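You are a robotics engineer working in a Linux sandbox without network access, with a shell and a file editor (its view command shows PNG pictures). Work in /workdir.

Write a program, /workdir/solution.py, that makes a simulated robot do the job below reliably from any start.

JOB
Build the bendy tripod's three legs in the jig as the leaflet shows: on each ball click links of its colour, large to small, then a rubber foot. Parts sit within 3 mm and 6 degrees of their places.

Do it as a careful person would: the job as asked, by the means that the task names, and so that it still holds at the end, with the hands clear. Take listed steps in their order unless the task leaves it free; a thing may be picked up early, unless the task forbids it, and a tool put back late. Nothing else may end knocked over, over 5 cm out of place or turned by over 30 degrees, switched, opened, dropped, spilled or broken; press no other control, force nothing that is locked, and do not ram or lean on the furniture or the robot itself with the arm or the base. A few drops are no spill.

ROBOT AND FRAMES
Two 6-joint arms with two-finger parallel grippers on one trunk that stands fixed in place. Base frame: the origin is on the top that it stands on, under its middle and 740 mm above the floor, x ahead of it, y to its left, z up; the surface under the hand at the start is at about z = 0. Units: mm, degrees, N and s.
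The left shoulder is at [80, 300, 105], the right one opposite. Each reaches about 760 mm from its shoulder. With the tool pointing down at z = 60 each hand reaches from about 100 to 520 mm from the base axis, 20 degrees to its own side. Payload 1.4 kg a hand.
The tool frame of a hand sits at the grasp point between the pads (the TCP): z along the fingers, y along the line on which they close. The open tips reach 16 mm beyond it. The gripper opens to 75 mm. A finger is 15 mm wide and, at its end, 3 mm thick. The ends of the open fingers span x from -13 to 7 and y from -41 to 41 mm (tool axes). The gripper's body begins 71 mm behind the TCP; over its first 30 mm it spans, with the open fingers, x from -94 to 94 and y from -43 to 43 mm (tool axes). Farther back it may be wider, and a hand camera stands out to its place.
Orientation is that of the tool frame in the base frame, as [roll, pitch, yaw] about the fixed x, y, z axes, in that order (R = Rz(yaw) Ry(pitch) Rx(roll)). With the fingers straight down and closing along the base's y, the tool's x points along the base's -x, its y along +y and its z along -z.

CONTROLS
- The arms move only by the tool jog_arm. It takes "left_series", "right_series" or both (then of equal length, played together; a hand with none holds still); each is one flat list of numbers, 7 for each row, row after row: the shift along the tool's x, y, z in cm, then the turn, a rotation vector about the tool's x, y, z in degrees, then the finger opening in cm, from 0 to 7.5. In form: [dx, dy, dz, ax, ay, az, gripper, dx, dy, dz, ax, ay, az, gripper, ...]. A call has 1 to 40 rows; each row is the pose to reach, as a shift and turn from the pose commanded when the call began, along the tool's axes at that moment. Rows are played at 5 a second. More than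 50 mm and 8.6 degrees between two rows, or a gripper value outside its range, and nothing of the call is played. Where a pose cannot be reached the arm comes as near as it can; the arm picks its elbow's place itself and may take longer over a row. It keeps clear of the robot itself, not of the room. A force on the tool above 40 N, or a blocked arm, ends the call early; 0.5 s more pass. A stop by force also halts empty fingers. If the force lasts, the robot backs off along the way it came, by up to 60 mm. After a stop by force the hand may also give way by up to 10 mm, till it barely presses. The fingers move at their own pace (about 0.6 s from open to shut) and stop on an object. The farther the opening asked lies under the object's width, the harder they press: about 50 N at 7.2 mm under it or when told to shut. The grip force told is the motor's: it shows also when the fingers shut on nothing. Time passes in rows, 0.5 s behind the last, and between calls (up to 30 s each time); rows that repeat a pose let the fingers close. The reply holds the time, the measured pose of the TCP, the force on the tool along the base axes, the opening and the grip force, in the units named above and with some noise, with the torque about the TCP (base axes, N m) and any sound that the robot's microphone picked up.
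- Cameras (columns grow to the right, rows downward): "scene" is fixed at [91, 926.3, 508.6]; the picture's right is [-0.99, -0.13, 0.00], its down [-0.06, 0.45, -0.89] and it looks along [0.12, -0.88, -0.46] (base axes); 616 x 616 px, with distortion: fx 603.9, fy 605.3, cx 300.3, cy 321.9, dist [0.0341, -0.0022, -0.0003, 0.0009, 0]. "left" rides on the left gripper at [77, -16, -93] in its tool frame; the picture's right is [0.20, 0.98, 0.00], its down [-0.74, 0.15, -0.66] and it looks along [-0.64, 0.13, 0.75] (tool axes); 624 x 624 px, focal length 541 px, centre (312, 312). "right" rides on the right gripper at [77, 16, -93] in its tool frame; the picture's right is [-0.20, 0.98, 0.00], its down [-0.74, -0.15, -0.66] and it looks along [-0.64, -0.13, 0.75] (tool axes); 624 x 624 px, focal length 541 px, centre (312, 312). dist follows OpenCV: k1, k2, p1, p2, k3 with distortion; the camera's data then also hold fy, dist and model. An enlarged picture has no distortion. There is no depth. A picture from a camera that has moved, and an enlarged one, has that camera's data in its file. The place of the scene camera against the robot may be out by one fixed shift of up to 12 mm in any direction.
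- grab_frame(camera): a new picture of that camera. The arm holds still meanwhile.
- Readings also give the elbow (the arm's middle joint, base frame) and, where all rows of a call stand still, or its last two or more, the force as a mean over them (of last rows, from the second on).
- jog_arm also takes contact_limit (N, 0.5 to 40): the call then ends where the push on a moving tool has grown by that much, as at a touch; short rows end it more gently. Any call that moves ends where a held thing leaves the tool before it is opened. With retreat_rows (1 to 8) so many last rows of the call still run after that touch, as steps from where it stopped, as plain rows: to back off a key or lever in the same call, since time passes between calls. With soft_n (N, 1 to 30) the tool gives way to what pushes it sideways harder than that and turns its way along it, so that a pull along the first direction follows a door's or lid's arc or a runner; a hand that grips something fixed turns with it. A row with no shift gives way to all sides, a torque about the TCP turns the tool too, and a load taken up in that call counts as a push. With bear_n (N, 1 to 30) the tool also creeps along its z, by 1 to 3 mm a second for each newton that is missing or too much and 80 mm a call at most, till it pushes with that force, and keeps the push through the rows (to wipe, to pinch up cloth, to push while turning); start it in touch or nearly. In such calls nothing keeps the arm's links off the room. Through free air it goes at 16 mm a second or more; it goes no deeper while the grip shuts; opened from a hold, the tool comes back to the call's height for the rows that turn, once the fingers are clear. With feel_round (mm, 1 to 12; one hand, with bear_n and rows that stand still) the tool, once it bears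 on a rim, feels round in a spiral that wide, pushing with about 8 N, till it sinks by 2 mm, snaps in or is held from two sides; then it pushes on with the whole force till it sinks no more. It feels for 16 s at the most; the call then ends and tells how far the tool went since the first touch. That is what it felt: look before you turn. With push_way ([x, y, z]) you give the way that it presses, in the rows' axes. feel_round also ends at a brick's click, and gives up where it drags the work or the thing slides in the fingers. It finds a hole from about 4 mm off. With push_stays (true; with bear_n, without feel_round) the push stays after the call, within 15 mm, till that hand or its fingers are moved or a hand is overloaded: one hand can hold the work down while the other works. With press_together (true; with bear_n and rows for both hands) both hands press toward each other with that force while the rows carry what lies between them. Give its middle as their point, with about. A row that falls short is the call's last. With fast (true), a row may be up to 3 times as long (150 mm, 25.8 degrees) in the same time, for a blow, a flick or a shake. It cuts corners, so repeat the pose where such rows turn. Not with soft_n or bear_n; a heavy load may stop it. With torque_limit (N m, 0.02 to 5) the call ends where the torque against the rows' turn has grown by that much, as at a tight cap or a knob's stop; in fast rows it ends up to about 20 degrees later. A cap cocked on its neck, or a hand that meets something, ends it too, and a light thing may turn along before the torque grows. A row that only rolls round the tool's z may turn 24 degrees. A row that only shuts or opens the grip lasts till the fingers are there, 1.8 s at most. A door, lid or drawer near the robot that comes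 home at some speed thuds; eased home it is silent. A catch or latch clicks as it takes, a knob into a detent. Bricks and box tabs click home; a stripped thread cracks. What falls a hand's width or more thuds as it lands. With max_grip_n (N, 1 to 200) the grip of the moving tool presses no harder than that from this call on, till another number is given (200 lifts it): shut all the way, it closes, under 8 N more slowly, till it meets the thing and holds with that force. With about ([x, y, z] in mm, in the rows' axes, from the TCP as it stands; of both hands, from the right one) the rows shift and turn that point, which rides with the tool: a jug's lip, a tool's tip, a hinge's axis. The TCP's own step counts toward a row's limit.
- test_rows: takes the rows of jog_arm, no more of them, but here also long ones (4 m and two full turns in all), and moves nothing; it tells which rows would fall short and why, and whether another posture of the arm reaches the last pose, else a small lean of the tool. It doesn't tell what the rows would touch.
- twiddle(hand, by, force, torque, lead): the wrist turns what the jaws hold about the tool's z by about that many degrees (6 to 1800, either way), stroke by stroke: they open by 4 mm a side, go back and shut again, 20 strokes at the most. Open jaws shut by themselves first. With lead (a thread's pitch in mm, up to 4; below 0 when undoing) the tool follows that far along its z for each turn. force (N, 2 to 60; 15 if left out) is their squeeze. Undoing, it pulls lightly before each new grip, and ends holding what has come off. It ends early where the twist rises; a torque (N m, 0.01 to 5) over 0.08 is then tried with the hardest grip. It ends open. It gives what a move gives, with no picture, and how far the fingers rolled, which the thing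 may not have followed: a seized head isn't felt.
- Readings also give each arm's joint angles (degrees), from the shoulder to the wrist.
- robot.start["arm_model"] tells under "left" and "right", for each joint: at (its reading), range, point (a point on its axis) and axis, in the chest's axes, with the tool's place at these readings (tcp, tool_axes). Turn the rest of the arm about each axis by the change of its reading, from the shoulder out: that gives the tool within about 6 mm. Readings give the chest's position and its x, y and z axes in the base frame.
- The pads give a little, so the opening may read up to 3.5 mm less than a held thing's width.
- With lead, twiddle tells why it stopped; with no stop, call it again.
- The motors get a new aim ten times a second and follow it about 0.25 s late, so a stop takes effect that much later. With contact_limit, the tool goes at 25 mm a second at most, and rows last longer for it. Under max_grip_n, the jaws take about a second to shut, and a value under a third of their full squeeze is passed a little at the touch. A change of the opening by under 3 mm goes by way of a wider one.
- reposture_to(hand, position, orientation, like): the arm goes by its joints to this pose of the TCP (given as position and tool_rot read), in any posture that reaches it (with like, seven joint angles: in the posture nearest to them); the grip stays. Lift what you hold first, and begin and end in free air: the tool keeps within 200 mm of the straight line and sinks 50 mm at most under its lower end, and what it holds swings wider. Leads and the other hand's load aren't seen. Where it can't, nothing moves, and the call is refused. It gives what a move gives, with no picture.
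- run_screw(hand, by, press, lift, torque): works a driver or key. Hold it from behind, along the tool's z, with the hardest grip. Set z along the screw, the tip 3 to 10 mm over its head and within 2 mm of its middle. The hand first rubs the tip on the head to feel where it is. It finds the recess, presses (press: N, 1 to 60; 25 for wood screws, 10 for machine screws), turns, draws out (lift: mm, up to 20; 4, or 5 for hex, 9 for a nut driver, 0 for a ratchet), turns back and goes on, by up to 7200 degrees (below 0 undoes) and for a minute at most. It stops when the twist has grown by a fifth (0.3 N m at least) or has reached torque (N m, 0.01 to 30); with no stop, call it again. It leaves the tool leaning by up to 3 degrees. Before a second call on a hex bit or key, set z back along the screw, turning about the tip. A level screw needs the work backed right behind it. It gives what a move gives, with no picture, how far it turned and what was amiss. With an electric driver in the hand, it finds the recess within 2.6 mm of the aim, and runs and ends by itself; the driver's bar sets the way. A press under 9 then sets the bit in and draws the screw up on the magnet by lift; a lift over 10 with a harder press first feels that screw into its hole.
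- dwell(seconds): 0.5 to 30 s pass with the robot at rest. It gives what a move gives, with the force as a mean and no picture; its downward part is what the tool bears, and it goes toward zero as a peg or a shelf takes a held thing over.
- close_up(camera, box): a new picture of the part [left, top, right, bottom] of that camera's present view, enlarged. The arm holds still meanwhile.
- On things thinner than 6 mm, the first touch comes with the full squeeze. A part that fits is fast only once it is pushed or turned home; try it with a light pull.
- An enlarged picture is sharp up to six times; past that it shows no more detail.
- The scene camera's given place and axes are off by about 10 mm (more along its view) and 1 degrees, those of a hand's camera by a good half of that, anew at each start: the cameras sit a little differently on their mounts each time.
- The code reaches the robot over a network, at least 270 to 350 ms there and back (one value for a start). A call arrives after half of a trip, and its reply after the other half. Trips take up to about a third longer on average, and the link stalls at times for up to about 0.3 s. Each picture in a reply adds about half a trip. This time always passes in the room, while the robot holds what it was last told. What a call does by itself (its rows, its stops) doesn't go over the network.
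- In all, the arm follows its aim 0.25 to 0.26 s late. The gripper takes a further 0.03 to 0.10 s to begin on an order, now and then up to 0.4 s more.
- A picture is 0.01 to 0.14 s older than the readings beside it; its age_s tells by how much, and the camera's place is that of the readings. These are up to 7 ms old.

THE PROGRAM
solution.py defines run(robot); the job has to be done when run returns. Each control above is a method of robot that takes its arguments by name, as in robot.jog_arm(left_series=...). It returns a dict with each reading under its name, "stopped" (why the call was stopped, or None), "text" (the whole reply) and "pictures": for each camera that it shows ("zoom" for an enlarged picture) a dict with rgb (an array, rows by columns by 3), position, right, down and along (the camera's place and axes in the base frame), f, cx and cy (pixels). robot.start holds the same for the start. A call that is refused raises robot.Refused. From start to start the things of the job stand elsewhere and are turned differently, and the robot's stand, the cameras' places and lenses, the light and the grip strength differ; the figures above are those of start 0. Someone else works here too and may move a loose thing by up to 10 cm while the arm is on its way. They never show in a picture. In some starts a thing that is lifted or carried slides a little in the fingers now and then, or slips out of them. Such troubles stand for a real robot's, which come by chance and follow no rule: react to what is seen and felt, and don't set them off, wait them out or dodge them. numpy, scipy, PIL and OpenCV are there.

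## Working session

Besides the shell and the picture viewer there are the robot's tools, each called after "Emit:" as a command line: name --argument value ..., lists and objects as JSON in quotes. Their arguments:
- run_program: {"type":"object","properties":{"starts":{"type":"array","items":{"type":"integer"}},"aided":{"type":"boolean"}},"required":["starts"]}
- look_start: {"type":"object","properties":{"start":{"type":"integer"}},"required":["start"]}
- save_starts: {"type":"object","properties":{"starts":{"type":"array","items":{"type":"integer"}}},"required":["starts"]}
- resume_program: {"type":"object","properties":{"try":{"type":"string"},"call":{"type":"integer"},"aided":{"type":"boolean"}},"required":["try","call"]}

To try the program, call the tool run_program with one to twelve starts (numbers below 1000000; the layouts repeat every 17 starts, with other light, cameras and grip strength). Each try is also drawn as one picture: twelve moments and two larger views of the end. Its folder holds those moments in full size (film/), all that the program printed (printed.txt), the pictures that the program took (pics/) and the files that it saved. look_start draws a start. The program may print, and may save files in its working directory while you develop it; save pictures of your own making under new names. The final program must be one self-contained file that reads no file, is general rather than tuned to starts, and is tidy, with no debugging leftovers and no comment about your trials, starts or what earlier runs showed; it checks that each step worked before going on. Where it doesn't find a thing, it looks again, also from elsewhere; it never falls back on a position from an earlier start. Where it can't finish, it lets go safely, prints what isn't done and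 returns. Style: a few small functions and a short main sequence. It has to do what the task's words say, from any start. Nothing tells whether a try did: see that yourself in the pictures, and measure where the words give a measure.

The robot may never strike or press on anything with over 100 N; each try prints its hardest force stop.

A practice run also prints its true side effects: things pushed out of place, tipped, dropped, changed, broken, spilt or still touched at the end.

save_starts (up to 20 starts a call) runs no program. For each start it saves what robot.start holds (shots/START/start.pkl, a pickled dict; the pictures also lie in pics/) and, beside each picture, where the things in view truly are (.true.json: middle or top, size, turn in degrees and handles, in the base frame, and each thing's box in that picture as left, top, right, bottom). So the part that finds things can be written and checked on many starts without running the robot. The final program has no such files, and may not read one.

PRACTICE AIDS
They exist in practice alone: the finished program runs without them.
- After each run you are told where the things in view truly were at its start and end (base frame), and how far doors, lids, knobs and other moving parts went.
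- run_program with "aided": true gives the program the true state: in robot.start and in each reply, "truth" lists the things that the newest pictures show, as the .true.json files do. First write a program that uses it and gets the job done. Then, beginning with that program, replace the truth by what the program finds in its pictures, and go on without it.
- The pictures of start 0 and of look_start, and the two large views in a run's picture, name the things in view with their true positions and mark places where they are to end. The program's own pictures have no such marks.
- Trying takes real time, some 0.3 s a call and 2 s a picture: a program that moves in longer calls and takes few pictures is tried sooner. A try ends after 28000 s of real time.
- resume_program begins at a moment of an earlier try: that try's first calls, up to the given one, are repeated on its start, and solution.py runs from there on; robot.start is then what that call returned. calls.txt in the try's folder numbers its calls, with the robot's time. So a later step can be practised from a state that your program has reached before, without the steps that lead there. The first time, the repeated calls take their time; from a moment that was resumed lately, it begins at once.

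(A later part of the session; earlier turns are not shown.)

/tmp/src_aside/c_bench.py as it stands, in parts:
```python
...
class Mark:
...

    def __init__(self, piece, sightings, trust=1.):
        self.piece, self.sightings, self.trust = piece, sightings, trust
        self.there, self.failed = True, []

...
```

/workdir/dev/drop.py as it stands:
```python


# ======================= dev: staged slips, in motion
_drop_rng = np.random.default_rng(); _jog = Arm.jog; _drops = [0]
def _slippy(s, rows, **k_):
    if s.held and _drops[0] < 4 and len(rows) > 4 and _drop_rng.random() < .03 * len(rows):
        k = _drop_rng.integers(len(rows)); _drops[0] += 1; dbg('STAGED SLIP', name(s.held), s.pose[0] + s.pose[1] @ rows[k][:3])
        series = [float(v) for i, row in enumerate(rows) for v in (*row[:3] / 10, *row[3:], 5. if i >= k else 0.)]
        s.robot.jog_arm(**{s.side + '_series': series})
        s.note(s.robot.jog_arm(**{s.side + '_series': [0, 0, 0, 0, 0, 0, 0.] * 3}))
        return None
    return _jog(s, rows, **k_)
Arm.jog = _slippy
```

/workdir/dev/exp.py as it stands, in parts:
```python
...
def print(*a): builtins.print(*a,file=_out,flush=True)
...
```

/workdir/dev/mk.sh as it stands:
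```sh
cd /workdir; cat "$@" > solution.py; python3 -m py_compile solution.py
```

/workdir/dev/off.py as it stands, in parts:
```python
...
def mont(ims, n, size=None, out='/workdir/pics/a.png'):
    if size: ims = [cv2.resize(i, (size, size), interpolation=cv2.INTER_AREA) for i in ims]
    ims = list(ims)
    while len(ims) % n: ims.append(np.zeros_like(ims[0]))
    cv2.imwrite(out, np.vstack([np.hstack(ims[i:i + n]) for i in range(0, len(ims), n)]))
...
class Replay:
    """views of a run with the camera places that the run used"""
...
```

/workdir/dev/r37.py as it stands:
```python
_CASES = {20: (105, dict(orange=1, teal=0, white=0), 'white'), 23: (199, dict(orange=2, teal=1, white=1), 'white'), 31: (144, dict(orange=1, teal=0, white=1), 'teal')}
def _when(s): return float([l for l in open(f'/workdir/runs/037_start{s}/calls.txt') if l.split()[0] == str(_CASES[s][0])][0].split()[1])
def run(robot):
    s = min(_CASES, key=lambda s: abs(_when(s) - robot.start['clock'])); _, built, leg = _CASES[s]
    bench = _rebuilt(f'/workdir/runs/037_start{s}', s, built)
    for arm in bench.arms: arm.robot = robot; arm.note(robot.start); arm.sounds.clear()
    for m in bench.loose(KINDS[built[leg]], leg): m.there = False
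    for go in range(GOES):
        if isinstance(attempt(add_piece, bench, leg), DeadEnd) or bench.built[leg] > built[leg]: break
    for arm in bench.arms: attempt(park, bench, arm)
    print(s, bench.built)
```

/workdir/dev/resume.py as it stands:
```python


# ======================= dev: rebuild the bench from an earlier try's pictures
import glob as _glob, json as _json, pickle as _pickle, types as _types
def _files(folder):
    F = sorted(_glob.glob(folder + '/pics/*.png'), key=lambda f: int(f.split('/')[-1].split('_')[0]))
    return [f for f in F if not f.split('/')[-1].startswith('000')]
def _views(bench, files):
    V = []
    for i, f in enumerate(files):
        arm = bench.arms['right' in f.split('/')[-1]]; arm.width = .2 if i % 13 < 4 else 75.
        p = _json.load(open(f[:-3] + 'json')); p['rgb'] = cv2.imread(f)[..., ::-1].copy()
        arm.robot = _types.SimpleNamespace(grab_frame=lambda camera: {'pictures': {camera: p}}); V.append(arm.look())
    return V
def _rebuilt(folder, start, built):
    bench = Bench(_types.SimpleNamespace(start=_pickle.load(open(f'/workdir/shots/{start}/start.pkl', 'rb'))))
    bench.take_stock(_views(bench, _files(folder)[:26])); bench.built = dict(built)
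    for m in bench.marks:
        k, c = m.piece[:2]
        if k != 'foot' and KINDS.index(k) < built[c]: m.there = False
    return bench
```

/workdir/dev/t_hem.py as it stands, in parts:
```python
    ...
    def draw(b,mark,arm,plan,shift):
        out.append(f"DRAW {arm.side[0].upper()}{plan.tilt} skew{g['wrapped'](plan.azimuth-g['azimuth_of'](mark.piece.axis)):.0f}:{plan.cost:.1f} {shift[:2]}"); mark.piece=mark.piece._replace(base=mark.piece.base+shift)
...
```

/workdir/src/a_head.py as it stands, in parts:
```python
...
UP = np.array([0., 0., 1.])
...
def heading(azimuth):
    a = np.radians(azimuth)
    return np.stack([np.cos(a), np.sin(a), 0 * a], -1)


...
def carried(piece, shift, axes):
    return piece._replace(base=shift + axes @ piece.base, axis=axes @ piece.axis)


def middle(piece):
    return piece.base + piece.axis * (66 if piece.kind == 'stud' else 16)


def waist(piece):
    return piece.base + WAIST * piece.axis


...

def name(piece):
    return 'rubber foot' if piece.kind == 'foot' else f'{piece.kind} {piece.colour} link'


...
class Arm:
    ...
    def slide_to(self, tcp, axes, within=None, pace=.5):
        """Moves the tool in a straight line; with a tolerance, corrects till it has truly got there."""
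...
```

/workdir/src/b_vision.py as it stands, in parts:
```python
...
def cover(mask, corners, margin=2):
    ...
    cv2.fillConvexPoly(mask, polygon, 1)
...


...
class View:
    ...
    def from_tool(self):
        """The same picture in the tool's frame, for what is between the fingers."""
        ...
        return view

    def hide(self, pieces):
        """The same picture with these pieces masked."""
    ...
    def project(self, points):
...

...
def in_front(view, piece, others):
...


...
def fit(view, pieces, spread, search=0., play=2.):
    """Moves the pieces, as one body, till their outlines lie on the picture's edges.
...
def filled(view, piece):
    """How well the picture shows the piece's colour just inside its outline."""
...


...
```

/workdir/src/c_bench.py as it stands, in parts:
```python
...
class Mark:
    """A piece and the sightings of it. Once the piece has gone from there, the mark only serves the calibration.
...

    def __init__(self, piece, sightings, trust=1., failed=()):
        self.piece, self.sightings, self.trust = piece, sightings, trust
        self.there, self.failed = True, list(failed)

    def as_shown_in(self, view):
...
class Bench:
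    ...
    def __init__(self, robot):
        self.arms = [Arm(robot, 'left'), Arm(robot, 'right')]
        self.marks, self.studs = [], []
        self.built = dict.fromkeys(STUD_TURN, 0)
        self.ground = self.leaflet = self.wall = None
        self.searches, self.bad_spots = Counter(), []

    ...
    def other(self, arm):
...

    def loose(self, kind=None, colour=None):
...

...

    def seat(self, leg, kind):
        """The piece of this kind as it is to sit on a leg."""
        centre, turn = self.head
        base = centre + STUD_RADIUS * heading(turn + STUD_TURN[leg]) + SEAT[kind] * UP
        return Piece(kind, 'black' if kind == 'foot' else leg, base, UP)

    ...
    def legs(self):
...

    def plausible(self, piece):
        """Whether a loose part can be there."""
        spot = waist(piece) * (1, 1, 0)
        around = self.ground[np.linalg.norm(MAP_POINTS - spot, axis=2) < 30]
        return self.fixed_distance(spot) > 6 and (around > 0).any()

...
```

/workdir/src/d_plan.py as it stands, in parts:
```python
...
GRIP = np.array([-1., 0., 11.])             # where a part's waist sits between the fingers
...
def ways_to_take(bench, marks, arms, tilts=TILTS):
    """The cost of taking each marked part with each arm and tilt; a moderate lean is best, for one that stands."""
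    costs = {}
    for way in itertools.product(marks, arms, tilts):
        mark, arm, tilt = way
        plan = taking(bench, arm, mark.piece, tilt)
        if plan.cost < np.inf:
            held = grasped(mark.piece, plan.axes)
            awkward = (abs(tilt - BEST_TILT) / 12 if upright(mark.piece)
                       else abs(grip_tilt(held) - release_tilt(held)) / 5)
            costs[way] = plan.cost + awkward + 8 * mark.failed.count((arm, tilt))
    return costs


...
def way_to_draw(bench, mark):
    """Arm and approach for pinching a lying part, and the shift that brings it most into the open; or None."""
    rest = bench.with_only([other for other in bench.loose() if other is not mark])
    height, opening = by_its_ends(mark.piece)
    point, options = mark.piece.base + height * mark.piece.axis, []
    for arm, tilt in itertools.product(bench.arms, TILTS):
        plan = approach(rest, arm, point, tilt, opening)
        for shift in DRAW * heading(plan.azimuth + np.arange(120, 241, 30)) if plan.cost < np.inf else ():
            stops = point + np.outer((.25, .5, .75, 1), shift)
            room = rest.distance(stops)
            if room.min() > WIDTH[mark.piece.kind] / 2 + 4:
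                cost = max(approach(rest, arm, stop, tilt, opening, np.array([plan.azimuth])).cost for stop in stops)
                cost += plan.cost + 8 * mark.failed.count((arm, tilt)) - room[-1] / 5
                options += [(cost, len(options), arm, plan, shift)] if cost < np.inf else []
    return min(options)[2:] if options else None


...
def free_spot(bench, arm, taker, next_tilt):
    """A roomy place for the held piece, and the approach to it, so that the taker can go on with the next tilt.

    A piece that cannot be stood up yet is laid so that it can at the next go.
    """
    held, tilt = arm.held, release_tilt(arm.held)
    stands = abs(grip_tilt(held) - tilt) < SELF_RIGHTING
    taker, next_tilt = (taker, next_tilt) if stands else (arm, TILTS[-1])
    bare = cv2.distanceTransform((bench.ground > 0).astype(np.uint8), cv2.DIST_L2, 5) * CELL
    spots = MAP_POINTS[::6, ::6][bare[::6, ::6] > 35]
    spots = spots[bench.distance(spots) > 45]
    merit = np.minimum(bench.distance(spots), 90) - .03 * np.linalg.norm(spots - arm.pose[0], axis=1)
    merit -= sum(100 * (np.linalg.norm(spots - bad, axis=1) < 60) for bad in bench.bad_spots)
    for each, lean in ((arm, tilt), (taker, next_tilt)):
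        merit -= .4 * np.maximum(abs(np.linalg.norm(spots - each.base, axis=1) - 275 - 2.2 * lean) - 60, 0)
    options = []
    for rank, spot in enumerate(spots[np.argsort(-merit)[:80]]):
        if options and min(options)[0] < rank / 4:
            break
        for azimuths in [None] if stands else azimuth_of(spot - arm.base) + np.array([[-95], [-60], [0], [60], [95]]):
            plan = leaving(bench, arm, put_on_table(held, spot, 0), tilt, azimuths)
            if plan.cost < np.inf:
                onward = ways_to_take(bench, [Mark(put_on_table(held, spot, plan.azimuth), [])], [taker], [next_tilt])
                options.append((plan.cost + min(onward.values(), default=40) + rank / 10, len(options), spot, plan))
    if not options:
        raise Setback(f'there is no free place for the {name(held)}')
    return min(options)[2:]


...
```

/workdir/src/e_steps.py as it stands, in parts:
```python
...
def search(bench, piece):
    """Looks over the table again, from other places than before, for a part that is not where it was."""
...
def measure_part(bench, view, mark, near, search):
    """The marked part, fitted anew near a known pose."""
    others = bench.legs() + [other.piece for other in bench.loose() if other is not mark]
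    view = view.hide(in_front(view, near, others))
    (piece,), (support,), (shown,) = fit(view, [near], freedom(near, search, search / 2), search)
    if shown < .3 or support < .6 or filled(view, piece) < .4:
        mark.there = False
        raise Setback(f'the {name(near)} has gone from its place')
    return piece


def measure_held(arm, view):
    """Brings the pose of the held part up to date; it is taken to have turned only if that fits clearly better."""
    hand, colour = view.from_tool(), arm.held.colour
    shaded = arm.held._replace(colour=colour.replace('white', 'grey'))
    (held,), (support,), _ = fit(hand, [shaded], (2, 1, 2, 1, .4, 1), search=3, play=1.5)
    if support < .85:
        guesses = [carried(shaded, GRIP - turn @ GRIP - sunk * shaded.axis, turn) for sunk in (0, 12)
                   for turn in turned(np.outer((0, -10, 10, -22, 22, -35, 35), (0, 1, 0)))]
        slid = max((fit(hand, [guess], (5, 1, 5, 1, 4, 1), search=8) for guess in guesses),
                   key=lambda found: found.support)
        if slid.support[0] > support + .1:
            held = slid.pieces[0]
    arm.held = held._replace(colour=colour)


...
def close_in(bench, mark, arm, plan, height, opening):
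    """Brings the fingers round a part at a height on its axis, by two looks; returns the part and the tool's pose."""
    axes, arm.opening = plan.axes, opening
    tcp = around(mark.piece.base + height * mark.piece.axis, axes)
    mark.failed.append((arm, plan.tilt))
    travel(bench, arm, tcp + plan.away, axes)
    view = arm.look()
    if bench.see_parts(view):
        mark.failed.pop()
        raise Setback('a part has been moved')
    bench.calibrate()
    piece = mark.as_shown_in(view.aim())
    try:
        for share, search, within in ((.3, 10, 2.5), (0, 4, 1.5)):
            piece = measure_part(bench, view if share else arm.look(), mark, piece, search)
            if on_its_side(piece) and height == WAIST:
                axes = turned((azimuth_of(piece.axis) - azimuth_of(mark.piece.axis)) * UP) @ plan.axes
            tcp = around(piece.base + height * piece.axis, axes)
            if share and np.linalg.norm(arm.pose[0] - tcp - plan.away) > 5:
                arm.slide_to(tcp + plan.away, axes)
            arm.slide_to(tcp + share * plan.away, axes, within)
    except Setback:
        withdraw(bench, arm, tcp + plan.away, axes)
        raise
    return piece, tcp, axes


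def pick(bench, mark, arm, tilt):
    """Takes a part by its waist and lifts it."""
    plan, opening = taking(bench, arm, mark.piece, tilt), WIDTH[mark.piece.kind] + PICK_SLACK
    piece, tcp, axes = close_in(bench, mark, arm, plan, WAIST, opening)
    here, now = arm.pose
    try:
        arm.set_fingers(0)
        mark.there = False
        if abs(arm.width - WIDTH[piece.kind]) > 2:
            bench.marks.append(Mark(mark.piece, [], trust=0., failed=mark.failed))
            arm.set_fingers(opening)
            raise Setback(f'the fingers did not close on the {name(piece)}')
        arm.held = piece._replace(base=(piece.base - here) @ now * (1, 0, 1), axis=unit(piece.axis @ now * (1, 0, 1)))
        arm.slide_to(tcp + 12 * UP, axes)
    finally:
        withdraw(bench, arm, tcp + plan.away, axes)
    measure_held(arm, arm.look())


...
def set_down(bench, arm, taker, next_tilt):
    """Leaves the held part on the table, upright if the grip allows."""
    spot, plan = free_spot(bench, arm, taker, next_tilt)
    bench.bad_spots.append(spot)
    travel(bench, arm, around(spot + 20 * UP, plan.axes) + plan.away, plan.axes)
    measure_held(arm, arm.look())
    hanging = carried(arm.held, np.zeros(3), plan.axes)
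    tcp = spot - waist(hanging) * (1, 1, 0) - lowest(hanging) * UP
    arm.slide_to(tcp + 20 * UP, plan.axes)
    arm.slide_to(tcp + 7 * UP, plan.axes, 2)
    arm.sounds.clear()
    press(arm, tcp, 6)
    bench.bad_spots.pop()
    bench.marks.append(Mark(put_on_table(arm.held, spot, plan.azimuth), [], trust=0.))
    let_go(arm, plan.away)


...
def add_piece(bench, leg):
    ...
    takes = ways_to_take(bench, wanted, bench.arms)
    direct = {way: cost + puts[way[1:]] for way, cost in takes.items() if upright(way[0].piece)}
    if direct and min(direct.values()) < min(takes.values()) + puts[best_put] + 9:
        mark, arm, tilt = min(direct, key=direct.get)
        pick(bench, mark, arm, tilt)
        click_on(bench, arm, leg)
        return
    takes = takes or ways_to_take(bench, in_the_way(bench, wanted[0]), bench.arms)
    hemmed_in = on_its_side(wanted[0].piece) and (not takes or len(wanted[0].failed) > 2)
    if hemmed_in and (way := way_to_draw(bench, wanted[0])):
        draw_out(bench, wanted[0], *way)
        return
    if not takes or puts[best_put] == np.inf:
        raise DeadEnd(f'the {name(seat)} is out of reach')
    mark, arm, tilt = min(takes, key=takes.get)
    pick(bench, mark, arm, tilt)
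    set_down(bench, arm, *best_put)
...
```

```bash
cd /workdir && export OMP_NUM_THREADS=1 && python3 - <<'EOF'
import sys; sys.path.insert(0,'dev'); from ed import *
sub('src/a_head.py','''def name(piece):
''','''def shaded(piece):
    """The piece as it looks in the hand's shadow."""
    return piece._replace(colour=piece.colour.replace('white', 'grey'))


def name(piece):
''')
sub('src/c_bench.py',
'''    def __init__(self, piece, sightings, trust=1., failed=()):
        self.piece, self.sightings, self.trust = piece, sightings, trust
        self.there, self.failed = True, list(failed)
''','''    def __init__(self, piece, sightings, trust=1.):
        self.piece, self.sightings, self.trust, self.there = piece, sightings, trust, True
''',
"self.searches, self.bad_spots = Counter(), []","self.searches, self.failures = Counter(), []",
'''    def seat(self, leg, kind):
''','''    def failed_at(self, piece):
        """The arms and tilts with which taking or leaving something has failed where this piece is."""
        return [(arm, tilt) for place, arm, tilt in self.failures if np.linalg.norm(place - waist(piece)) < 30]

    def seat(self, leg, kind):
''',
'''    def plausible(self, piece):
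''','''    def hide_before(self, view, piece, others):
        """The view with all masked that may stand before a piece: the others, the legs and the jig with the head."""
        view, (centre, turn) = view.hide(in_front(view, piece, others + self.legs())), self.head
        face = max(heading(turn + np.arange(0, 360, 90)), key=lambda normal: normal @ (middle(piece) - centre))
        if face @ (view.place - centre) < 53:
            jig = [75 * heading(turn + np.arange(45, 360, 90)) + height * UP for height in (0, 46)]
            head = 49 * heading(np.arange(0, 360, 20)) + 58 * UP
            cover(view.blind, view.project(centre + np.vstack([*jig, head])), 3)
        return view

    def plausible(self, piece):
''')
sub('src/d_plan.py',"8 * mark.failed.count((arm, tilt))\n","8 * bench.failed_at(mark.piece).count((arm, tilt))\n",
"8 * mark.failed.count((arm, tilt)) - room","8 * bench.failed_at(mark.piece).count((arm, tilt)) - room",
"sum(100 * (np.linalg.norm(spots - bad, axis=1) < 60) for bad in bench.bad_spots)","sum(100 * (np.linalg.norm(spots - place, axis=1) < 60) for place, _, _ in bench.failures)")
sub('src/e_steps.py',
'''    others = bench.legs() + [other.piece for other in bench.loose() if other is not mark]
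    view = view.hide(in_front(view, near, others))
''','''    view = bench.hide_before(view, near, [other.piece for other in bench.loose() if other is not mark])
''',"filled(view, piece) < .4","filled(view, shaded(piece)) < .4",
'''    hand, colour = view.from_tool(), arm.held.colour
    shaded = arm.held._replace(colour=colour.replace('white', 'grey'))
    (held,), (support,), _ = fit(hand, [shaded], (2, 1, 2, 1, .4, 1), search=3, play=1.5)
''','''    hand, before = view.from_tool(), shaded(arm.held)
    (held,), (support,), _ = fit(hand, [before], (2, 1, 2, 1, .4, 1), search=3, play=1.5)
''',"carried(shaded, GRIP - turn @ GRIP - sunk * shaded.axis, turn)","carried(before, GRIP - turn @ GRIP - sunk * before.axis, turn)",
"held._replace(colour=colour)","held._replace(colour=arm.held.colour)",
"    mark.failed.append((arm, plan.tilt))\n","    bench.failures.append((waist(mark.piece), arm, plan.tilt))\n",
"        mark.failed.pop()\n","        bench.failures.pop()\n",
"Mark(mark.piece, [], trust=0., failed=mark.failed)","Mark(mark.piece, [], trust=0.)",
"        arm.slide_to(tcp + 12 * UP, axes)\n","        arm.slide_to(tcp + 12 * UP, axes)\n        bench.failures.pop()\n",
"bench.bad_spots.append(spot)","bench.failures.append((spot, arm, plan.tilt))","bench.bad_spots.pop()","bench.failures.pop()",
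"len(wanted[0].failed) > 2","len(bench.failed_at(wanted[0].piece)) > 2")
EOF
grep -n "failed\|failures" src/*.py; echo == 27; grep -v "^  *\[" runs/046_start27/dbg.txt | awk '$1>=528 && $1<=605' | cut -c1-260; echo == 21;  grep -v "^  *\[" runs/046_start21/dbg.txt | awk '$1>=135 && $1<=300' | cut -c1-200
```

```text
src/c_bench.py:175:        self.searches, self.failures = Counter(), []
src/c_bench.py:204:    def failed_at(self, piece):
src/c_bench.py:205:        """The arms and tilts with which taking or leaving something has failed where this piece is."""
src/c_bench.py:206:        return [(arm, tilt) for place, arm, tilt in self.failures if np.linalg.norm(place - waist(piece)) < 30]
src/d_plan.py:133:            costs[way] = plan.cost + awkward + 8 * bench.failed_at(mark.piece).count((arm, tilt))
src/d_plan.py:160:                cost += plan.cost + 8 * bench.failed_at(mark.piece).count((arm, tilt)) - room[-1] / 5
src/d_plan.py:190:    merit -= sum(100 * (np.linalg.norm(spots - place, axis=1) < 60) for place, _, _ in bench.failures)
src/e_steps.py:112:    bench.failures.append((waist(mark.piece), arm, plan.tilt))
src/e_steps.py:116:        bench.failures.pop()
src/e_steps.py:149:        bench.failures.pop()
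src/e_steps.py:189:    bench.failures.append((spot, arm, plan.tilt))
src/e_steps.py:198:    bench.failures.pop()
src/e_steps.py:286:    hemmed_in = on_its_side(wanted[0].piece) and (not takes or len(bench.failed_at(wanted[0].piece)) > 2)
== 27
528   legs 0.00/0.00 0.00/0.00 0.79/0.22 0.94/0.65 1.00/1.00 0.00/0.00 0.00/0.00 0.00/0.00 0.96/0.41 0.00/0.00 [305.5 -19.2  -1.2] [ 1.6 -0.2] [([264.0, 7.0, 95.0], 0), ([264.0, 7.0, 135.0], 0), ([264.0, 7.0, 170.0], 0)]
528 PICK rubber foot [139.6 -29.1   0. ]  left 27 clock 942.9
531   measure True [138.3 -27.6   3.8] 1.00/1.00 [-3.7  1.4]
533   measure True [138.5 -27.8   3.1] 0.99/1.00 [-3.5  1.2]
534   closed in aside -0.0 skew -77 cost 0.0
538   held [ 2.5  1.2 19.7] tilt 27.1 side -2.3 0.86/1.00 w 23.9 world [133.    1.1  70.3] [-2.1 -0.4] ([133.0, 0.0, 83.0], 2)
538 CLICK teal
541   held [ 2.5  1.4 19.7] tilt 27.2 side -2.9 0.92/1.00 w 23.9 world [259.9   8.1 215.6] [-0.2 -0.5] ([258.0, 6.0, 231.0], 4)
541   legs 0.72/0.12 0.95/0.29 0.99/0.31 0.88/0.52 0.97/0.45 0.00/0.00 0.00/0.00 0.56/0.29 0.75/1.00 1.00/0.37 [308.  -22.8  -1.5] [1.  0.9] [([264.0, 7.0, 95.0], 0), ([264.0, 7.0, 135.0], 0), ([264.0, 7.0, 170.0], 0)]
541   below 0.88/1.00 shift [ 2.9  0.3 -0.7] [1.7 0.7]
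544   held [ 2.3  1.2 20. ] tilt 27.1 side -2.7 0.90/1.00 w 23.9 world [265.2   5.5 204. ] [1.8 0.9] ([264.0, 5.0, 219.0], 7)
544   legs 0.39/0.23 0.91/0.30 1.00/0.35 0.77/0.47 0.94/0.25 0.00/0.00 0.00/0.00 0.66/0.35 0.86/1.00 1.00/0.37 [307. -23.  -1.] [1. 1.] [([264.0, 7.0, 95.0], 0), ([264.0, 7.0, 135.0], 0), ([264.0, 7.0, 170.0], 0)]
544   below 0.93/1.00 shift [ 1.8  0.5 -0.3] [1.5 0.8]
545   press from [ 1.1  0.7 11.5]
564   press False end [ 0.3 -0.  -1.3] z [ -1.6  -4.2  -4.6  -5.3 -12.1 -12.6 -12.9 -13.1 -13.3 -13.5 -13.7 -14.  -14.1 -14.3 -14.5 -14.8 -15.  -15.2 -12.6] fz [ 2  0  1  2  2  0  3  4  4  6  7  8  9  9  9 10 12 13 14  2]
565   SETBACK in click_on the rubber foot did not snap on 
565 DOWN (array([380., 116.,   0.]), Approach(cost=np.float64(0.027310138513826014), tilt=np.float64(27.11710265178151), azimuth=np.float64(-37.2050069125737), axes=array([[-0.7,  0.6,  0.4],
568   held [ 2.3  1.4 20. ] tilt 27.2 side -3.2 0.90/1.00 w 23.9 world [353.3 136.5  72.5] [-1.5 -2.4] ([355.0, 136.0, 90.0], 2)
570   press from [ 0.2 -0.7  5.4]
576   press False end [ 0.5 -0.6 -2.9] z [-1.7 -5.  -7.5 -8.6 -8.8 -8.4] fz [0 1 0 0 2 4 1]
578 PICK rubber foot [380. 116.   0.]  left 27 clock 1010.4
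580   measure True [379.1 115.4  -0.9] 1.00/1.00 [-4.9 -0.6]
583   measure True [379.  114.1  -1.9] 1.00/1.00 [-5.  -1.9]
585   closed in aside 0.0 skew -37 cost 0.0
589   held [ 2.7  0.2 21.8] tilt 26.4 side 0.2 0.97/1.00 w 23.7 world [355.  132.6  63.6] [-0.1  0.5] ([357.0, 133.0, 81.0], 0)
589 CLICK teal
593   held [ 2.9  0.2 21.6] tilt 26.5 side 0.3 0.97/1.00 w 23.7 world [261.6   6.5 216. ] [0.1 0.2] ([260.0, 5.0, 231.0], 0)
593   legs 1.00/0.06 0.96/0.26 0.98/0.32 0.88/0.53 0.98/0.46 0.00/0.00 0.00/0.00 0.51/0.24 0.78/1.00 0.97/0.34 [307.4 -22.9  -1.2] [0.9 0.8] [([263.0, 6.0, 95.0], 0), ([263.0, 6.0, 135.0], 0), ([263.0, 6.0, 170.0], 0)]
593   below 0.90/1.00 shift [ 2.1 -0.  -0.3] [1.6 0.6]
596   held [ 2.7  0.2 21.8] tilt 26.4 side 0.1 0.96/1.00 w 23.7 world [264.2   5.4 202.5] [1.5 0.4] ([263.0, 5.0, 218.0], 1)
596   legs 0.43/0.24 0.87/0.29 0.99/0.33 0.86/0.42 1.00/0.23 0.00/0.00 0.00/0.00 0.62/0.36 0.79/1.00 1.00/0.43 [307.8 -22.9  -1.4] [1.  0.9] [([263.0, 6.0, 95.0], 0), ([263.0, 6.0, 135.0], 0), ([263.0, 6.0, 170.0], 0)]
596   below 0.92/1.00 shift [ 2.6  0.  -0.7] [1.4 0.7]
597   press from [-0.4  0.5 12.5]
603    !! None ['heard: snap']
604   press True end [ 0.6  0.7 -0.7] z [ -2.7  -6.3  -9.1 -11.8 -12.2 -12.7 -13.1] fz [2 1 0 2 2 0 2 0]
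== 21
136   legs 0.67/0.51 0.86/1.00 0.95/1.00 1.00/0.37 [308.5  80.5  -1.6] [1.5 0.4] [([310.0, 80.0, 95.0], 0)]
136 PICK large white link [361.2  35.3   0. ]  left 12 clock 249.0
139   measure True [363.1  34.3   0.6] 0.71/1.00 [-2.9 -1.7]
143   measure True [364.8  35.2  -0.8] 0.68/1.00 [-1.2 -0.8]
144   closed in aside 0.0 skew -3 cost 4.0
148   held [ 0.4  0.5 20.5] tilt 12.1 side -0.6 0.96/1.00 w 31.5 world [352.5  38.4  71.7] [ 0.4 -1. ] ([354.0, 40.0, 100.0], 1)
148 CLICK white
148 STAGED SLIP large white link [324.8  10.2 127.6]
152   SETBACK in click_on the large white link slipped out 
152 SEARCH ('large', 'white')
209   found [(array([ 320.9, -285.5,   20.7]), array([ 0. , -1. , -0.2]), np.float64(0.72))] others []
209 PICK large white link [ 320.9 -285.5   20.7] [ 0.  -1.  -0.2] right 0 clock 386.8
211   measure True [ 322.1 -287.6   20.8] 0.95/1.00 [-4.9 26.4]
215   measure True [ 322.5 -288.8   20.1] 0.94/1.00 [-4.5 25.2]
216   closed in aside 0.0 skew 162 cost 11.7
220   SETBACK in pick the fingers did not close on the large white link 
220 PICK large white link [ 323.2 -286.9   20.7] [ 0.  -1.  -0.2] right -12 clock 412.0
222   measure True [ 319.6 -288.    19.5] 0.98/1.00 [-5.4 27. ]
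225   measure True [ 319.4 -289.6   21.4] 0.97/1.00 [-5.6 25.4]
227   closed in aside 0.0 skew 162 cost 11.7
231   SETBACK in pick the fingers did not close on the large white link 
231 PICK large white link [ 320.6 -288.5   20.7] [ 0.  -1.  -0.2] right 0 clock 430.0
233   measure True [ 308.9 -290.2   20.3] 0.95/0.91 [-9.1 25.8]
236   measure True [ 309.2 -290.9   19.1] 0.96/1.00 [-8.8 25.1]
240   closed in aside 0.0 skew 162 cost 14.5
244   SETBACK in pick the fingers did not close on the large white link 
244 PICK small white link [ 226.  -272.7    0. ]  right 22 clock 452.2
247   measure True [ 227.3 -273.5   -0.1] 0.94/1.00 [-1.7 -0.5]
249   measure True [ 227.  -274.    -0.5] 0.96/1.00 [-2. -1.]
251   closed in aside 0.0 skew -21 cost 0.4
255   held [ 4.  -0.3 20.3] tilt 22.0 side -0.1 0.96/1.00 w 23.9 world [ 200.9 -263.3   67.9] [0.4 0.2] ([202.0, -263.0, 90.0], 0)
255 DOWN (array([ 308., -148.,    0.]), Approach(cost=np.float64(0.0), tilt=np.float64(22.02928901094649), azimuth=np.float64(31.647849944824742), axes=array([[-0.8, -0.5,  0.3],
255 STAGED SLIP small white link [ 225.8 -233.    94.6]
259 PICK medium orange link [ 280.2 -312.5    0. ]  right 22 clock 482.8
261   measure True [ 277.6 -319.1   -0.1] 0.96/1.00 [-3.4  1.9]
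264   measure True [ 278.6 -318.9   -1.3] 0.92/1.00 [-2.4  2.1]
265   closed in aside 0.0 skew 12 cost 6.3
269   held [ 2.3 -0.5 19.3] tilt 21.2 side 0.7 0.94/1.00 w 27.6 world [ 252.7 -326.    69.5] [-1.1  0.4] ([254.0, -326.0, 95.0], 1)
269 DOWN (array([ 308., -436.,    0.]), Approach(cost=np.float64(0.0), tilt=np.float64(21.184363348458607), azimuth=np.float64(-28.82501859964077), axes=array([[-0.8,  0.5,  0.3],
271   held [ 2.3 -0.5 19.1] tilt 20.9 side 0.9 0.93/1.00 w 27.6 world [ 286.2 -422.6   74.7] [0.1 0.9] ([288.0, -423.0, 101.0], 0)
273   press from [-0.5 -1.3  5.6]
279   press False end [ 1.3 -0.5 -1.7] z [-2.4 -5.  -7.3 -7.4 -7.6 -7.3] fz [0 1 2 2 6 8 2]
281 DRAW large white link [ 312.5 -289.3   20.7] [ 0.  -1.  -0.2] right 12 -3.1391195074865887 0.0 [-54.4  35.5   0. ]
283   measure True [ 309.7 -288.4   20.2] 0.95/1.00 [-9.3 27.6]
285   measure True [ 309.2 -288.8   19.4] 0.97/1.00 [-9.8 27.2]
286   closed in aside -0.0 skew 85 cost 0.0
288    !! stopped in row 4 (right hand): the held thing left the tool; the commanded pose is now the measured one []
291   SETBACK in draw_out the right arm was stopped: stopped in row 4 (right hand): the held thing left the tool; the commanded pose is now the measured one 
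291 PICK large white link [ 322.  -287.    20.7] [ 0.1 -1.  -0.2] right -12 clock 534.0
293   measure True [ 323.6 -286.8   19.1] 0.95/1.00 [-5.4 27.2]
295   measure True [ 324.  -285.3   18.7] 1.00/1.00 [-5.  28.7]
296   closed in aside 0.0 skew 0 cost 2.7
300   held [ 9.1 -0.3 10.9] tilt 91.2 side 0.2 0.96/1.00 w 31.8 world [ 326.5 -298.2   89.7] [  6.4 -55.4] ([331.0, -326.0, 86.0], 102)
300 DOWN (array([ 404., -388.,    0.]), Approach(cost=np.float64(3.61), tilt=np.float64(-3.8327792521400994), azimuth=np.float64(80.64558921657465), axes=array([[-0.2, -1. , -0. ],
```

```bash
cd /workdir && export OMP_NUM_THREADS=1 && cat > /tmp/v.py <<'EOF'
import sys; sys.path.insert(0,'/workdir/dev'); from off import *
g=src('a_head','b_vision','c_bench','d_plan','e_steps')
R=Replay(g,'runs/046_start27'); ims=[]
for i in (538,544,596):
    f=[f for f in R.F if f[0]=='measure_held' and f[1]==i][0]
    v,P=R.view(f); c=v.project(g['middle'](P[0])).astype(int)
    for Q in (P,[]): ims.append(cv2.resize(draw(g,v,Q,gamma=.5)[c[1]-130:c[1]+110,c[0]-120:c[0]+120],(400,400)))
mont(ims[::2]+ims[1::2],3)
EOF
python3 /tmp/v.py; python3 - <<'EOF'
import glob,re,numpy as np
for kind,w in (('foot',None),):
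  rows=[]
  for f in glob.glob('/workdir/runs/0[34]*/dbg.txt'):
    k=None
    for l in open(f):
        if ' PICK ' in l: k=l.split()[2]; up='[' not in l.split(']',1)[1]
        m=re.search(r'held \[(.*?)\] tilt (\S+) side (\S+) (\S+)/',l)
        if m and k and up: rows.append((k,float(m[3]),float(m[1].split()[1]),float(m[4])))
  for k in ('large','medium','small','rubber'):
    a=np.array([r[1:] for r in rows if r[0]==k]); print(k,len(a),'side',np.percentile(abs(a[:,0]),[50,90,98,100]).round(1),'y',np.percentile(abs(a[:,1]),[50,90,100]).round(1),'sup',np.percentile(a[:,2],[0,2,10,50]).round(2))
EOF
```

```text
large 227 side [0.5 1.1 1.4 2.1] y [0.5 0.7 1. ] sup [0.74 0.88 0.9  0.94]
medium 205 side [0.4 1.1 1.4 1.5] y [0.4 0.6 0.9] sup [0.67 0.86 0.89 0.94]
small 197 side [0.4 0.9 1.5 2.8] y [0.4 0.6 1.9] sup [0.6  0.71 0.88 0.94]
rubber 185 side [0.4 1.3 2.3 3.2] y [0.3 0.6 6.3] sup [0.17 0.87 0.9  0.95]
```

View /workdir/pics/a.png

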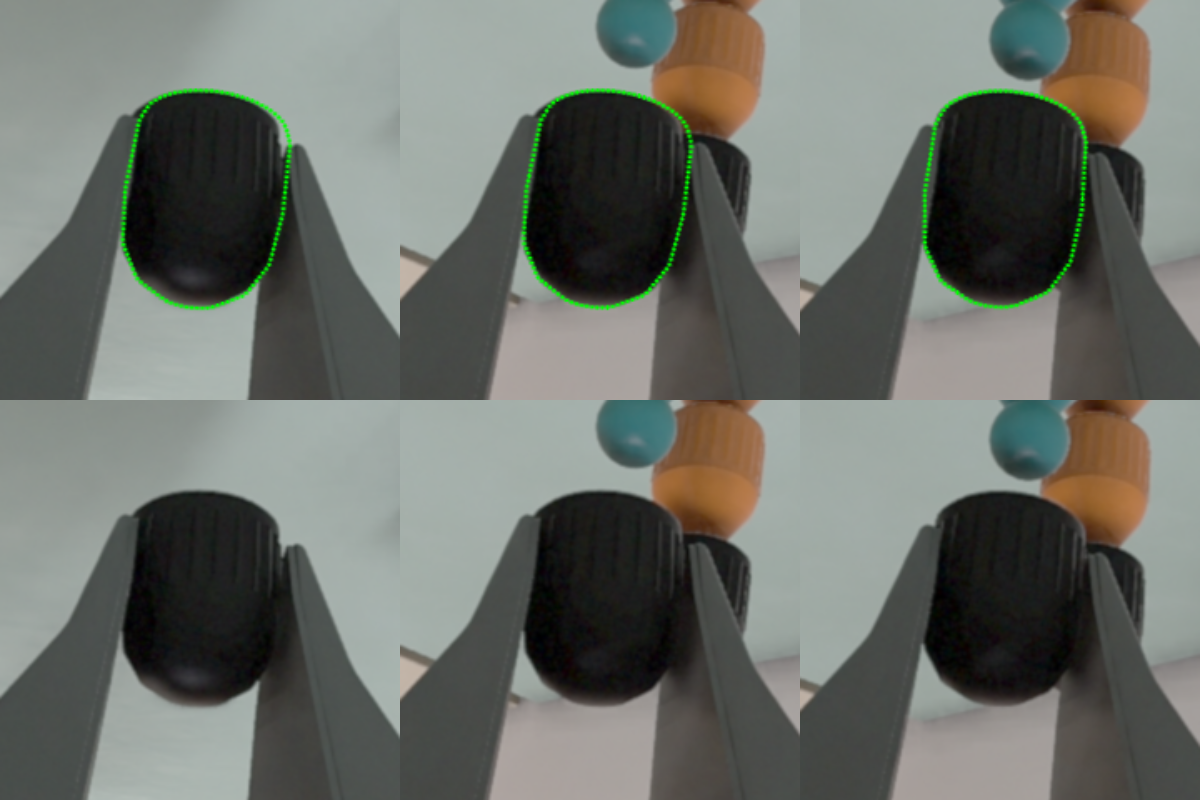

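```bash
cd /workdir && export OMP_NUM_THREADS=1 && grep "^290 " runs/046_start17/calls.txt && sed -e "s/^_CASES = .*/_CASES = {17: (290, dict(orange=1, teal=0, white=0), 'white')}/" -e 's/037_start/046_start/g' -e "s/^    for go in range(GOES):/    for m in bench.loose('small', 'white'): m.there = False\n    for go in range(GOES):/" dev/r37.py > dev/r46.py && sh dev/mk.sh src/[a-z]_*.py dev/resume.py dev/r46.py dev/hook.py; awk 'length>120' src/*.py; python3 -m pyflakes solution.py 2>&1 | head -5
```

```text
290 536.6 s jog_arm
python3.13: No module named pyflakes
```

Emit:
save_starts --starts '[17]'

```text
shots/17: start.pkl, pics/000_scene.true.json, pics/000_right.true.json, pics/000_left.true.json
```

Emit:
resume_program --try "046_start17" --call 290 --aided true

```text
start 17: the program ran to its end; ended at 710 s after 90 calls; force stops 0; side effects: none; picture: runs/048_start17/film.png
truly, at the start (base frame, mm): large orange link middle [141.0, 243.0, 27.0], turned -85.0 degrees; medium orange link middle [142.0, 22.0, 25.0], turned 130.0 degrees; small orange link middle [395.0, 198.0, 22.0], turned -169.0 degrees; rubber foot middle [345.0, 2.0, 15.0], turned -6.0 degrees; large teal link middle [336.0, 95.0, 27.0], turned -75.0 degrees; medium teal link middle [343.0, 305.0, 25.0], turned -42.0 degrees; small teal link middle [134.0, -193.0, 22.0], turned -175.0 degrees; rubber foot middle [315.0, 417.0, 15.0], turned 89.0 degrees; large white link middle [424.0, 461.0, 27.0], turned -99.0 degrees; medium white link middle [165.0, 89.0, 25.0], turned -67.0 degrees; rubber foot middle [170.0, 319.0, 15.0], turned -134.0 degrees; bendy tripod head middle [279.0, 180.0, 46.0], turned -90.0 degrees; leaflet middle [581.0, 99.0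, 133.0], turned -93.0 degrees
truly, at the end (base frame, mm): large orange link middle [310.0, 179.0, 95.0], turned 30.0 degrees; medium orange link middle [142.0, 22.0, 25.0], turned 130.0 degrees; small orange link middle [395.0, 198.0, 22.0], turned -169.0 degrees; large teal link middle [338.0, 93.0, 27.0], turned -76.0 degrees; medium teal link middle [343.0, 305.0, 25.0], turned -42.0 degrees; small teal link middle [134.0, -193.0, 22.0], turned -175.0 degrees; rubber foot middle [315.0, 417.0, 15.0], turned 89.0 degrees; large white link middle [264.0, 153.0, 95.0], turned 166.0 degrees; medium white link middle [165.0, 89.0, 25.0], turned -67.0 degrees; small white link middle [300.0, -254.0, 11.0], turned -18.0 degrees; rubber foot middle [170.0, 319.0, 15.0], turned -134.0 degrees; bendy tripod head middle [279.0, 179.0, 46.0], turned -90.0 degrees; dive filter middle [322.0, -745.0, 35.0], turned -90.0 degrees; anti-fog insert middle [360.0, -745.0, 26.0], turned -90.0 degrees; filter block middle [344.0, -745.0, 9.0], turned -90.0 degrees
17 {'orange': 1, 'teal': 0, 'white': 1}
```

```bash
cd /workdir && sh dev/mk.sh src/[a-z]_*.py dev/hook.py dev/drop.py && echo ok
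```

```text
ok
```

Emit:
run_program --starts '[19,22,25,28,32,37]' --aided true

```text
start 19: the program ran to its end; ended at 996 s after 639 calls; force stops 0; side effects: none; picture: runs/049_start19/film.png
truly, at the start (base frame, mm): large orange link middle [255.0, 236.0, 27.0], turned -52.0 degrees; medium orange link middle [364.0, 209.0, 25.0], turned 38.0 degrees; small orange link middle [231.0, -102.0, 22.0], turned 132.0 degrees; rubber foot middle [328.0, -275.0, 15.0], turned 67.0 degrees; large teal link middle [379.0, -54.0, 27.0], turned 44.0 degrees; medium teal link middle [244.0, 367.0, 25.0], turned 151.0 degrees; small teal link middle [170.0, -377.0, 22.0], turned -39.0 degrees; rubber foot middle [238.0, 112.0, 15.0], turned -20.0 degrees; large white link middle [174.0, 47.0, 27.0], turned -170.0 degrees; medium white link middle [334.0, -190.0, 25.0], turned -148.0 degrees; small white link middle [408.0, -301.0, 22.0], turned -105.0 degrees; leaflet middle [554.0, 102.0, 133.0], turned -84.0 degrees; bendy tripod head middle [279.0, -20.0, 46.0], turned -90.0 degrees
truly, at the end (base frame, mm): large orange link middle [310.0, -20.0, 95.0], turned -72.0 degrees; medium orange link middle [310.0, -20.0, 135.0], turned 3.0 degrees; small orange link middle [310.0, -20.0, 170.0], turned 107.0 degrees; rubber foot middle [263.0, 7.0, 197.0], turned 118.0 degrees; large teal link middle [263.0, 7.0, 95.0], turned 105.0 degrees; medium teal link middle [263.0, 7.0, 135.0], turned -76.0 degrees; small teal link middle [263.0, 7.0, 170.0], turned -28.0 degrees; rubber foot middle [310.0, -20.0, 197.0], turned -34.0 degrees; large white link middle [263.0, -47.0, 95.0], turned 177.0 degrees; medium white link middle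 [263.0, -47.0, 135.0], turned -111.0 degrees; small white link middle [263.0, -47.0, 170.0], turned -52.0 degrees; rubber foot middle [263.0, -47.0, 197.0], turned -91.0 degrees; bendy tripod head middle [279.0, -20.0, 46.0], turned -90.0 degrees
Setback: the large orange link slipped out.
Setback: the medium teal link slipped out.
Setback: the medium teal link slipped out.
Setback: the rubber foot slipped out.
All three legs are built.

start 22: the program ran to its end; ended at 907 s after 571 calls; force stops 0; side effects: none; picture: runs/049_start22/film.png
truly, at the start (base frame, mm): large orange link middle [145.0, 217.0, 27.0], turned -102.0 degrees; medium orange link middle [280.0, 168.0, 25.0], turned 34.0 degrees; small orange link middle [355.0, -188.0, 22.0], turned -88.0 degrees; rubber foot middle [205.0, -436.0, 15.0], turned 170.0 degrees; large teal link middle [380.0, -50.0, 27.0], turned -105.0 degrees; medium teal link middle [151.0, -83.0, 25.0], turned -97.0 degrees; small teal link middle [419.0, -172.0, 22.0], turned -76.0 degrees; rubber foot middle [120.0, 32.0, 15.0], turned -131.0 degrees; large white link middle [211.0, 353.0, 27.0], turned 35.0 degrees; medium white link middle [248.0, -330.0, 25.0], turned -165.0 degrees; small white link middle [332.0, -391.0, 22.0], turned 92.0 degrees; rubber foot middle [428.0, 270.0, 15.0], turned 104.0 degrees; bendy tripod head middle [279.0, -20.0, 46.0], turned -90.0 degrees; leaflet middle [591.0, -27.0, 133.0], turned -85.0 degrees
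truly, at the end (base frame, mm): large orange link middle [310.0, -21.0, 95.0], turned -172.0 degrees; medium orange link middle [310.0, -21.0, 135.0], turned -139.0 degrees; small orange link middle [310.0, -21.0, 170.0], turned -81.0 degrees; rubber foot middle [205.0, -436.0, 15.0], turned 170.0 degrees; large teal link middle [264.0, 7.0, 95.0], turned -115.0 degrees; medium teal link middle [264.0, 7.0, 135.0], turned -76.0 degrees; small teal link middle [264.0, 7.0, 170.0], turned -42.0 degrees; rubber foot middle [264.0, 7.0, 197.0], turned -107.0 degrees; large white link middle [127.0, 358.0, 14.0], turned 67.0 degrees; medium white link middle [248.0, -330.0, 25.0], turned -165.0 degrees; small white link middle [332.0, -391.0, 22.0], turned 92.0 degrees; rubber foot middle [310.0, -21.0, 197.0], turned 56.0 degrees; bendy tripod head middle [279.0, -20.0, 46.0], turned -90.0 degrees
Setback: a part has been moved.
Setback: a part has been moved.
Setback: the large white link slipped out.
Setback: the large white link is out of reach.
Setback: the medium orange link slipped out.
Setback: the fingers did not close on the medium orange link.
Setback: the fingers did not close on the medium orange link.
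Setback: the small orange link slipped out.
Setback: the small orange link slipped out.
Not done: large of the white leg, medium of the white leg, small of the white leg, foot of the white leg.

start 25: the program ran to its end; ended at 1031 s after 679 calls; force stops 0; side effects: none; picture: runs/049_start25/film.png
truly, at the start (base frame, mm): large orange link middle [320.0, 159.0, 27.0], turned -6.0 degrees; medium orange link middle [312.0, -171.0, 25.0], turned -37.0 degrees; small orange link middle [373.0, 296.0, 22.0], turned -34.0 degrees; rubber foot middle [303.0, -245.0, 15.0], turned -143.0 degrees; large teal link middle [208.0, -286.0, 27.0], turned -89.0 degrees; medium teal link middle [377.0, 86.0, 25.0], turned -103.0 degrees; small teal link middle [372.0, -263.0, 22.0], turned -142.0 degrees; rubber foot middle [514.0, 267.0, 15.0], turned -85.0 degrees; large white link middle [292.0, 229.0, 27.0], turned 25.0 degrees; medium white link middle [190.0, 45.0, 25.0], turned 74.0 degrees; small white link middle [407.0, -75.0, 22.0], turned -158.0 degrees; bendy tripod head middle [279.0, -20.0, 46.0], turned -90.0 degrees; leaflet middle [564.0, -1.0, 133.0], turned -83.0 degrees
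truly, at the end (base frame, mm): large orange link middle [310.0, -20.0, 95.0], turned -29.0 degrees; medium orange link middle [310.0, -20.0, 135.0], turned -17.0 degrees; small orange link middle [310.0, -20.0, 170.0], turned -18.0 degrees; rubber foot middle [310.0, -20.0, 197.0], turned -108.0 degrees; large teal link middle [264.0, 7.0, 95.0], turned 106.0 degrees; medium teal link middle [264.0, 7.0, 135.0], turned -125.0 degrees; small teal link middle [264.0, 7.0, 170.0], turned -93.0 degrees; rubber foot middle [264.0, 7.0, 197.0], turned -143.0 degrees; large white link middle [264.0, -47.0, 95.0], turned 10.0 degrees; medium white link middle [264.0, -47.0, 135.0], turned 69.0 degrees; small white link middle [264.0, -47.0, 170.0], turned -140.0 degrees; rubber foot middle [264.0, -47.0, 197.0], turned 129.0 degrees; bendy tripod head middle [279.0, -20.0, 46.0], turned -90.0 degrees
Setback: the large teal link slipped out.
Setback: the large teal link slipped out.
Setback: the medium white link slipped out.
Setback: the small orange link slipped out.
All three legs are built.

start 28: the program ran to its end; ended at 910 s after 608 calls; force stops 0; side effects: none; picture: runs/049_start28/film.png
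truly, at the start (base frame, mm): large orange link middle [134.0, 141.0, 27.0], turned -49.0 degrees; medium orange link middle [317.0, -295.0, 25.0], turned 127.0 degrees; small orange link middle [341.0, 499.0, 22.0], turned -114.0 degrees; rubber foot middle [117.0, -171.0, 15.0], turned -100.0 degrees; large teal link middle [276.0, -200.0, 27.0], turned -44.0 degrees; medium teal link middle [191.0, 118.0, 25.0], turned -63.0 degrees; small teal link middle [285.0, -119.0, 22.0], turned -90.0 degrees; large white link middle [310.0, 336.0, 27.0], turned -84.0 degrees; medium white link middle [415.0, 84.0, 25.0], turned 55.0 degrees; small white link middle [213.0, -55.0, 22.0], turned 162.0 degrees; rubber foot middle [251.0, 301.0, 15.0], turned -79.0 degrees; bendy tripod head middle [279.0, 80.0, 46.0], turned -90.0 degrees; leaflet middle [564.0, 36.0, 133.0], turned -93.0 degrees
truly, at the end (base frame, mm): large orange link middle [311.0, 80.0, 95.0], turned -55.0 degrees; medium orange link middle [311.0, 80.0, 135.0], turned 76.0 degrees; rubber foot middle [311.0, 80.0, 197.0], turned -43.0 degrees; large teal link middle [264.0, 106.0, 95.0], turned -34.0 degrees; medium teal link middle [264.0, 106.0, 135.0], turned -105.0 degrees; small teal link middle [264.0, 106.0, 170.0], turned -71.0 degrees; rubber foot middle [264.0, 106.0, 197.0], turned -164.0 degrees; large white link middle [264.0, 53.0, 95.0], turned -77.0 degrees; medium white link middle [264.0, 53.0, 135.0], turned 59.0 degrees; small white link middle [264.0, 53.0, 170.0], turned -164.0 degrees; rubber foot middle [264.0, 53.0, 197.0], turned -152.0 degrees; bendy tripod head middle [280.0, 80.0, 46.0], turned -90.0 degrees
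Setback: a part has been moved.
Setback: the medium orange link slipped out.
Setback: the medium orange link slipped out.
Setback: the small orange link slipped out.
Setback: the small white link slipped out.
All three legs are built.

start 32: the program ran to its end; ended at 819 s after 523 calls; force stops 0; side effects: none; picture: runs/049_start32/film.png
truly, at the start (base frame, mm): large orange link middle [381.0, 361.0, 27.0], turned 162.0 degrees; medium orange link middle [227.0, 192.0, 25.0], turned -162.0 degrees; small orange link middle [286.0, 283.0, 22.0], turned 46.0 degrees; rubber foot middle [253.0, -10.0, 15.0], turned 157.0 degrees; large teal link middle [213.0, 25.0, 27.0], turned 71.0 degrees; medium teal link middle [474.0, 387.0, 25.0], turned -2.0 degrees; small teal link middle [155.0, 111.0, 22.0], turned -59.0 degrees; rubber foot middle [569.0, 309.0, 15.0], turned -89.0 degrees; large white link middle [368.0, -1.0, 27.0], turned -45.0 degrees; medium white link middle [165.0, -40.0, 25.0], turned -63.0 degrees; small white link middle [57.0, 77.0, 22.0], turned -9.0 degrees; rubber foot middle [419.0, 467.0, 15.0], turned 132.0 degrees; bendy tripod head middle [325.0, 142.0, 46.0], turned -135.0 degrees; leaflet middle [497.0, -102.0, 133.0], turned -136.0 degrees
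truly, at the end (base frame, mm): large orange link middle [293.0, 424.0, 14.0], turned -87.0 degrees; medium orange link middle [227.0, 192.0, 25.0], turned -162.0 degrees; small orange link middle [286.0, 283.0, 22.0], turned 46.0 degrees; rubber foot middle [333.0, 172.0, 197.0], turned -169.0 degrees; large teal link middle [333.0, 172.0, 95.0], turned 107.0 degrees; medium teal link middle [333.0, 172.0, 135.0], turned -38.0 degrees; small teal link middle [333.0, 172.0, 170.0], turned -34.0 degrees; rubber foot middle [569.0, 309.0, 15.0], turned -89.0 degrees; large white link middle [295.0, 134.0, 95.0], turned -27.0 degrees; medium white link middle [295.0, 134.0, 135.0], turned -69.0 degrees; small white link middle [295.0, 134.0, 170.0], turned 77.0 degrees; rubber foot middle [295.0, 134.0, 197.0], turned 70.0 degrees; bendy tripod head middle [325.0, 142.0, 46.0], turned -135.0 degrees; leaflet middle [497.0, -102.0, 133.0], turned -136.0 degrees
Setback: a part has been moved.
Setback: the large orange link slipped out.
Setback: the fingers did not close on the large orange link.
Setback: the large orange link slipped out.
Setback: the large orange link slipped out.
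Setback: the large orange link slipped out.
Setback: the large orange link was not found.
Not done: large of the orange leg, medium of the orange leg, small of the orange leg, foot of the orange leg.

start 37: the program ran to its end; ended at 914 s after 569 calls; force stops 0; side effects: none; picture: runs/049_start37/film.png
truly, at the start (base frame, mm): large orange link middle [247.0, 439.0, 27.0], turned -174.0 degrees; medium orange link middle [220.0, -46.0, 25.0], turned -68.0 degrees; small orange link middle [245.0, 242.0, 22.0], turned 49.0 degrees; rubber foot middle [453.0, -78.0, 15.0], turned 58.0 degrees; large teal link middle [321.0, -128.0, 27.0], turned 41.0 degrees; medium teal link middle [113.0, 446.0, 25.0], turned 164.0 degrees; small teal link middle [313.0, 26.0, 22.0], turned 98.0 degrees; rubber foot middle [147.0, 396.0, 15.0], turned 23.0 degrees; large white link middle [351.0, 208.0, 27.0], turned -73.0 degrees; small white link middle [347.0, 80.0, 22.0], turned -66.0 degrees; rubber foot middle [176.0, 286.0, 15.0], turned -51.0 degrees; leaflet middle [538.0, 216.0, 133.0], turned -85.0 degrees; bendy tripod head middle [229.0, 130.0, 46.0], turned -90.0 degrees
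truly, at the end (base frame, mm): large orange link middle [260.0, 130.0, 95.0], turned 97.0 degrees; medium orange link middle [260.0, 130.0, 135.0], turned -43.0 degrees; small orange link middle [260.0, 130.0, 170.0], turned 11.0 degrees; rubber foot middle [213.0, 104.0, 197.0], turned -175.0 degrees; large teal link middle [214.0, 157.0, 95.0], turned 49.0 degrees; medium teal link middle [186.0, 277.0, 12.0], turned 97.0 degrees; small teal link middle [313.0, 26.0, 22.0], turned 98.0 degrees; rubber foot middle [260.0, 130.0, 197.0], turned -89.0 degrees; large white link middle [213.0, 104.0, 95.0], turned -61.0 degrees; medium white link middle [213.0, 104.0, 135.0], turned -27.0 degrees; small white link middle [213.0, 104.0, 170.0], turned -42.0 degrees; rubber foot middle [196.0, 248.0, 15.0], turned -69.0 degrees; bendy tripod head middle [229.0, 130.0, 46.0], turned -91.0 degrees; leaflet middle [538.0, 216.0, 133.0], turned -85.0 degrees; dive filter middle [272.0, -795.0, 35.0], turned -90.0 degrees; anti-fog insert middle [310.0, -795.0, 26.0], turned -90.0 degrees
Setback: the large orange link slipped out.
Setback: the medium teal link slipped out.
Setback: the medium teal link is out of reach.
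Setback: the rubber foot slipped out.
Setback: the rubber foot slipped out.
Setback: the left arm was held up.
Not done: medium of the teal leg, small of the teal leg, foot of the teal leg.
```

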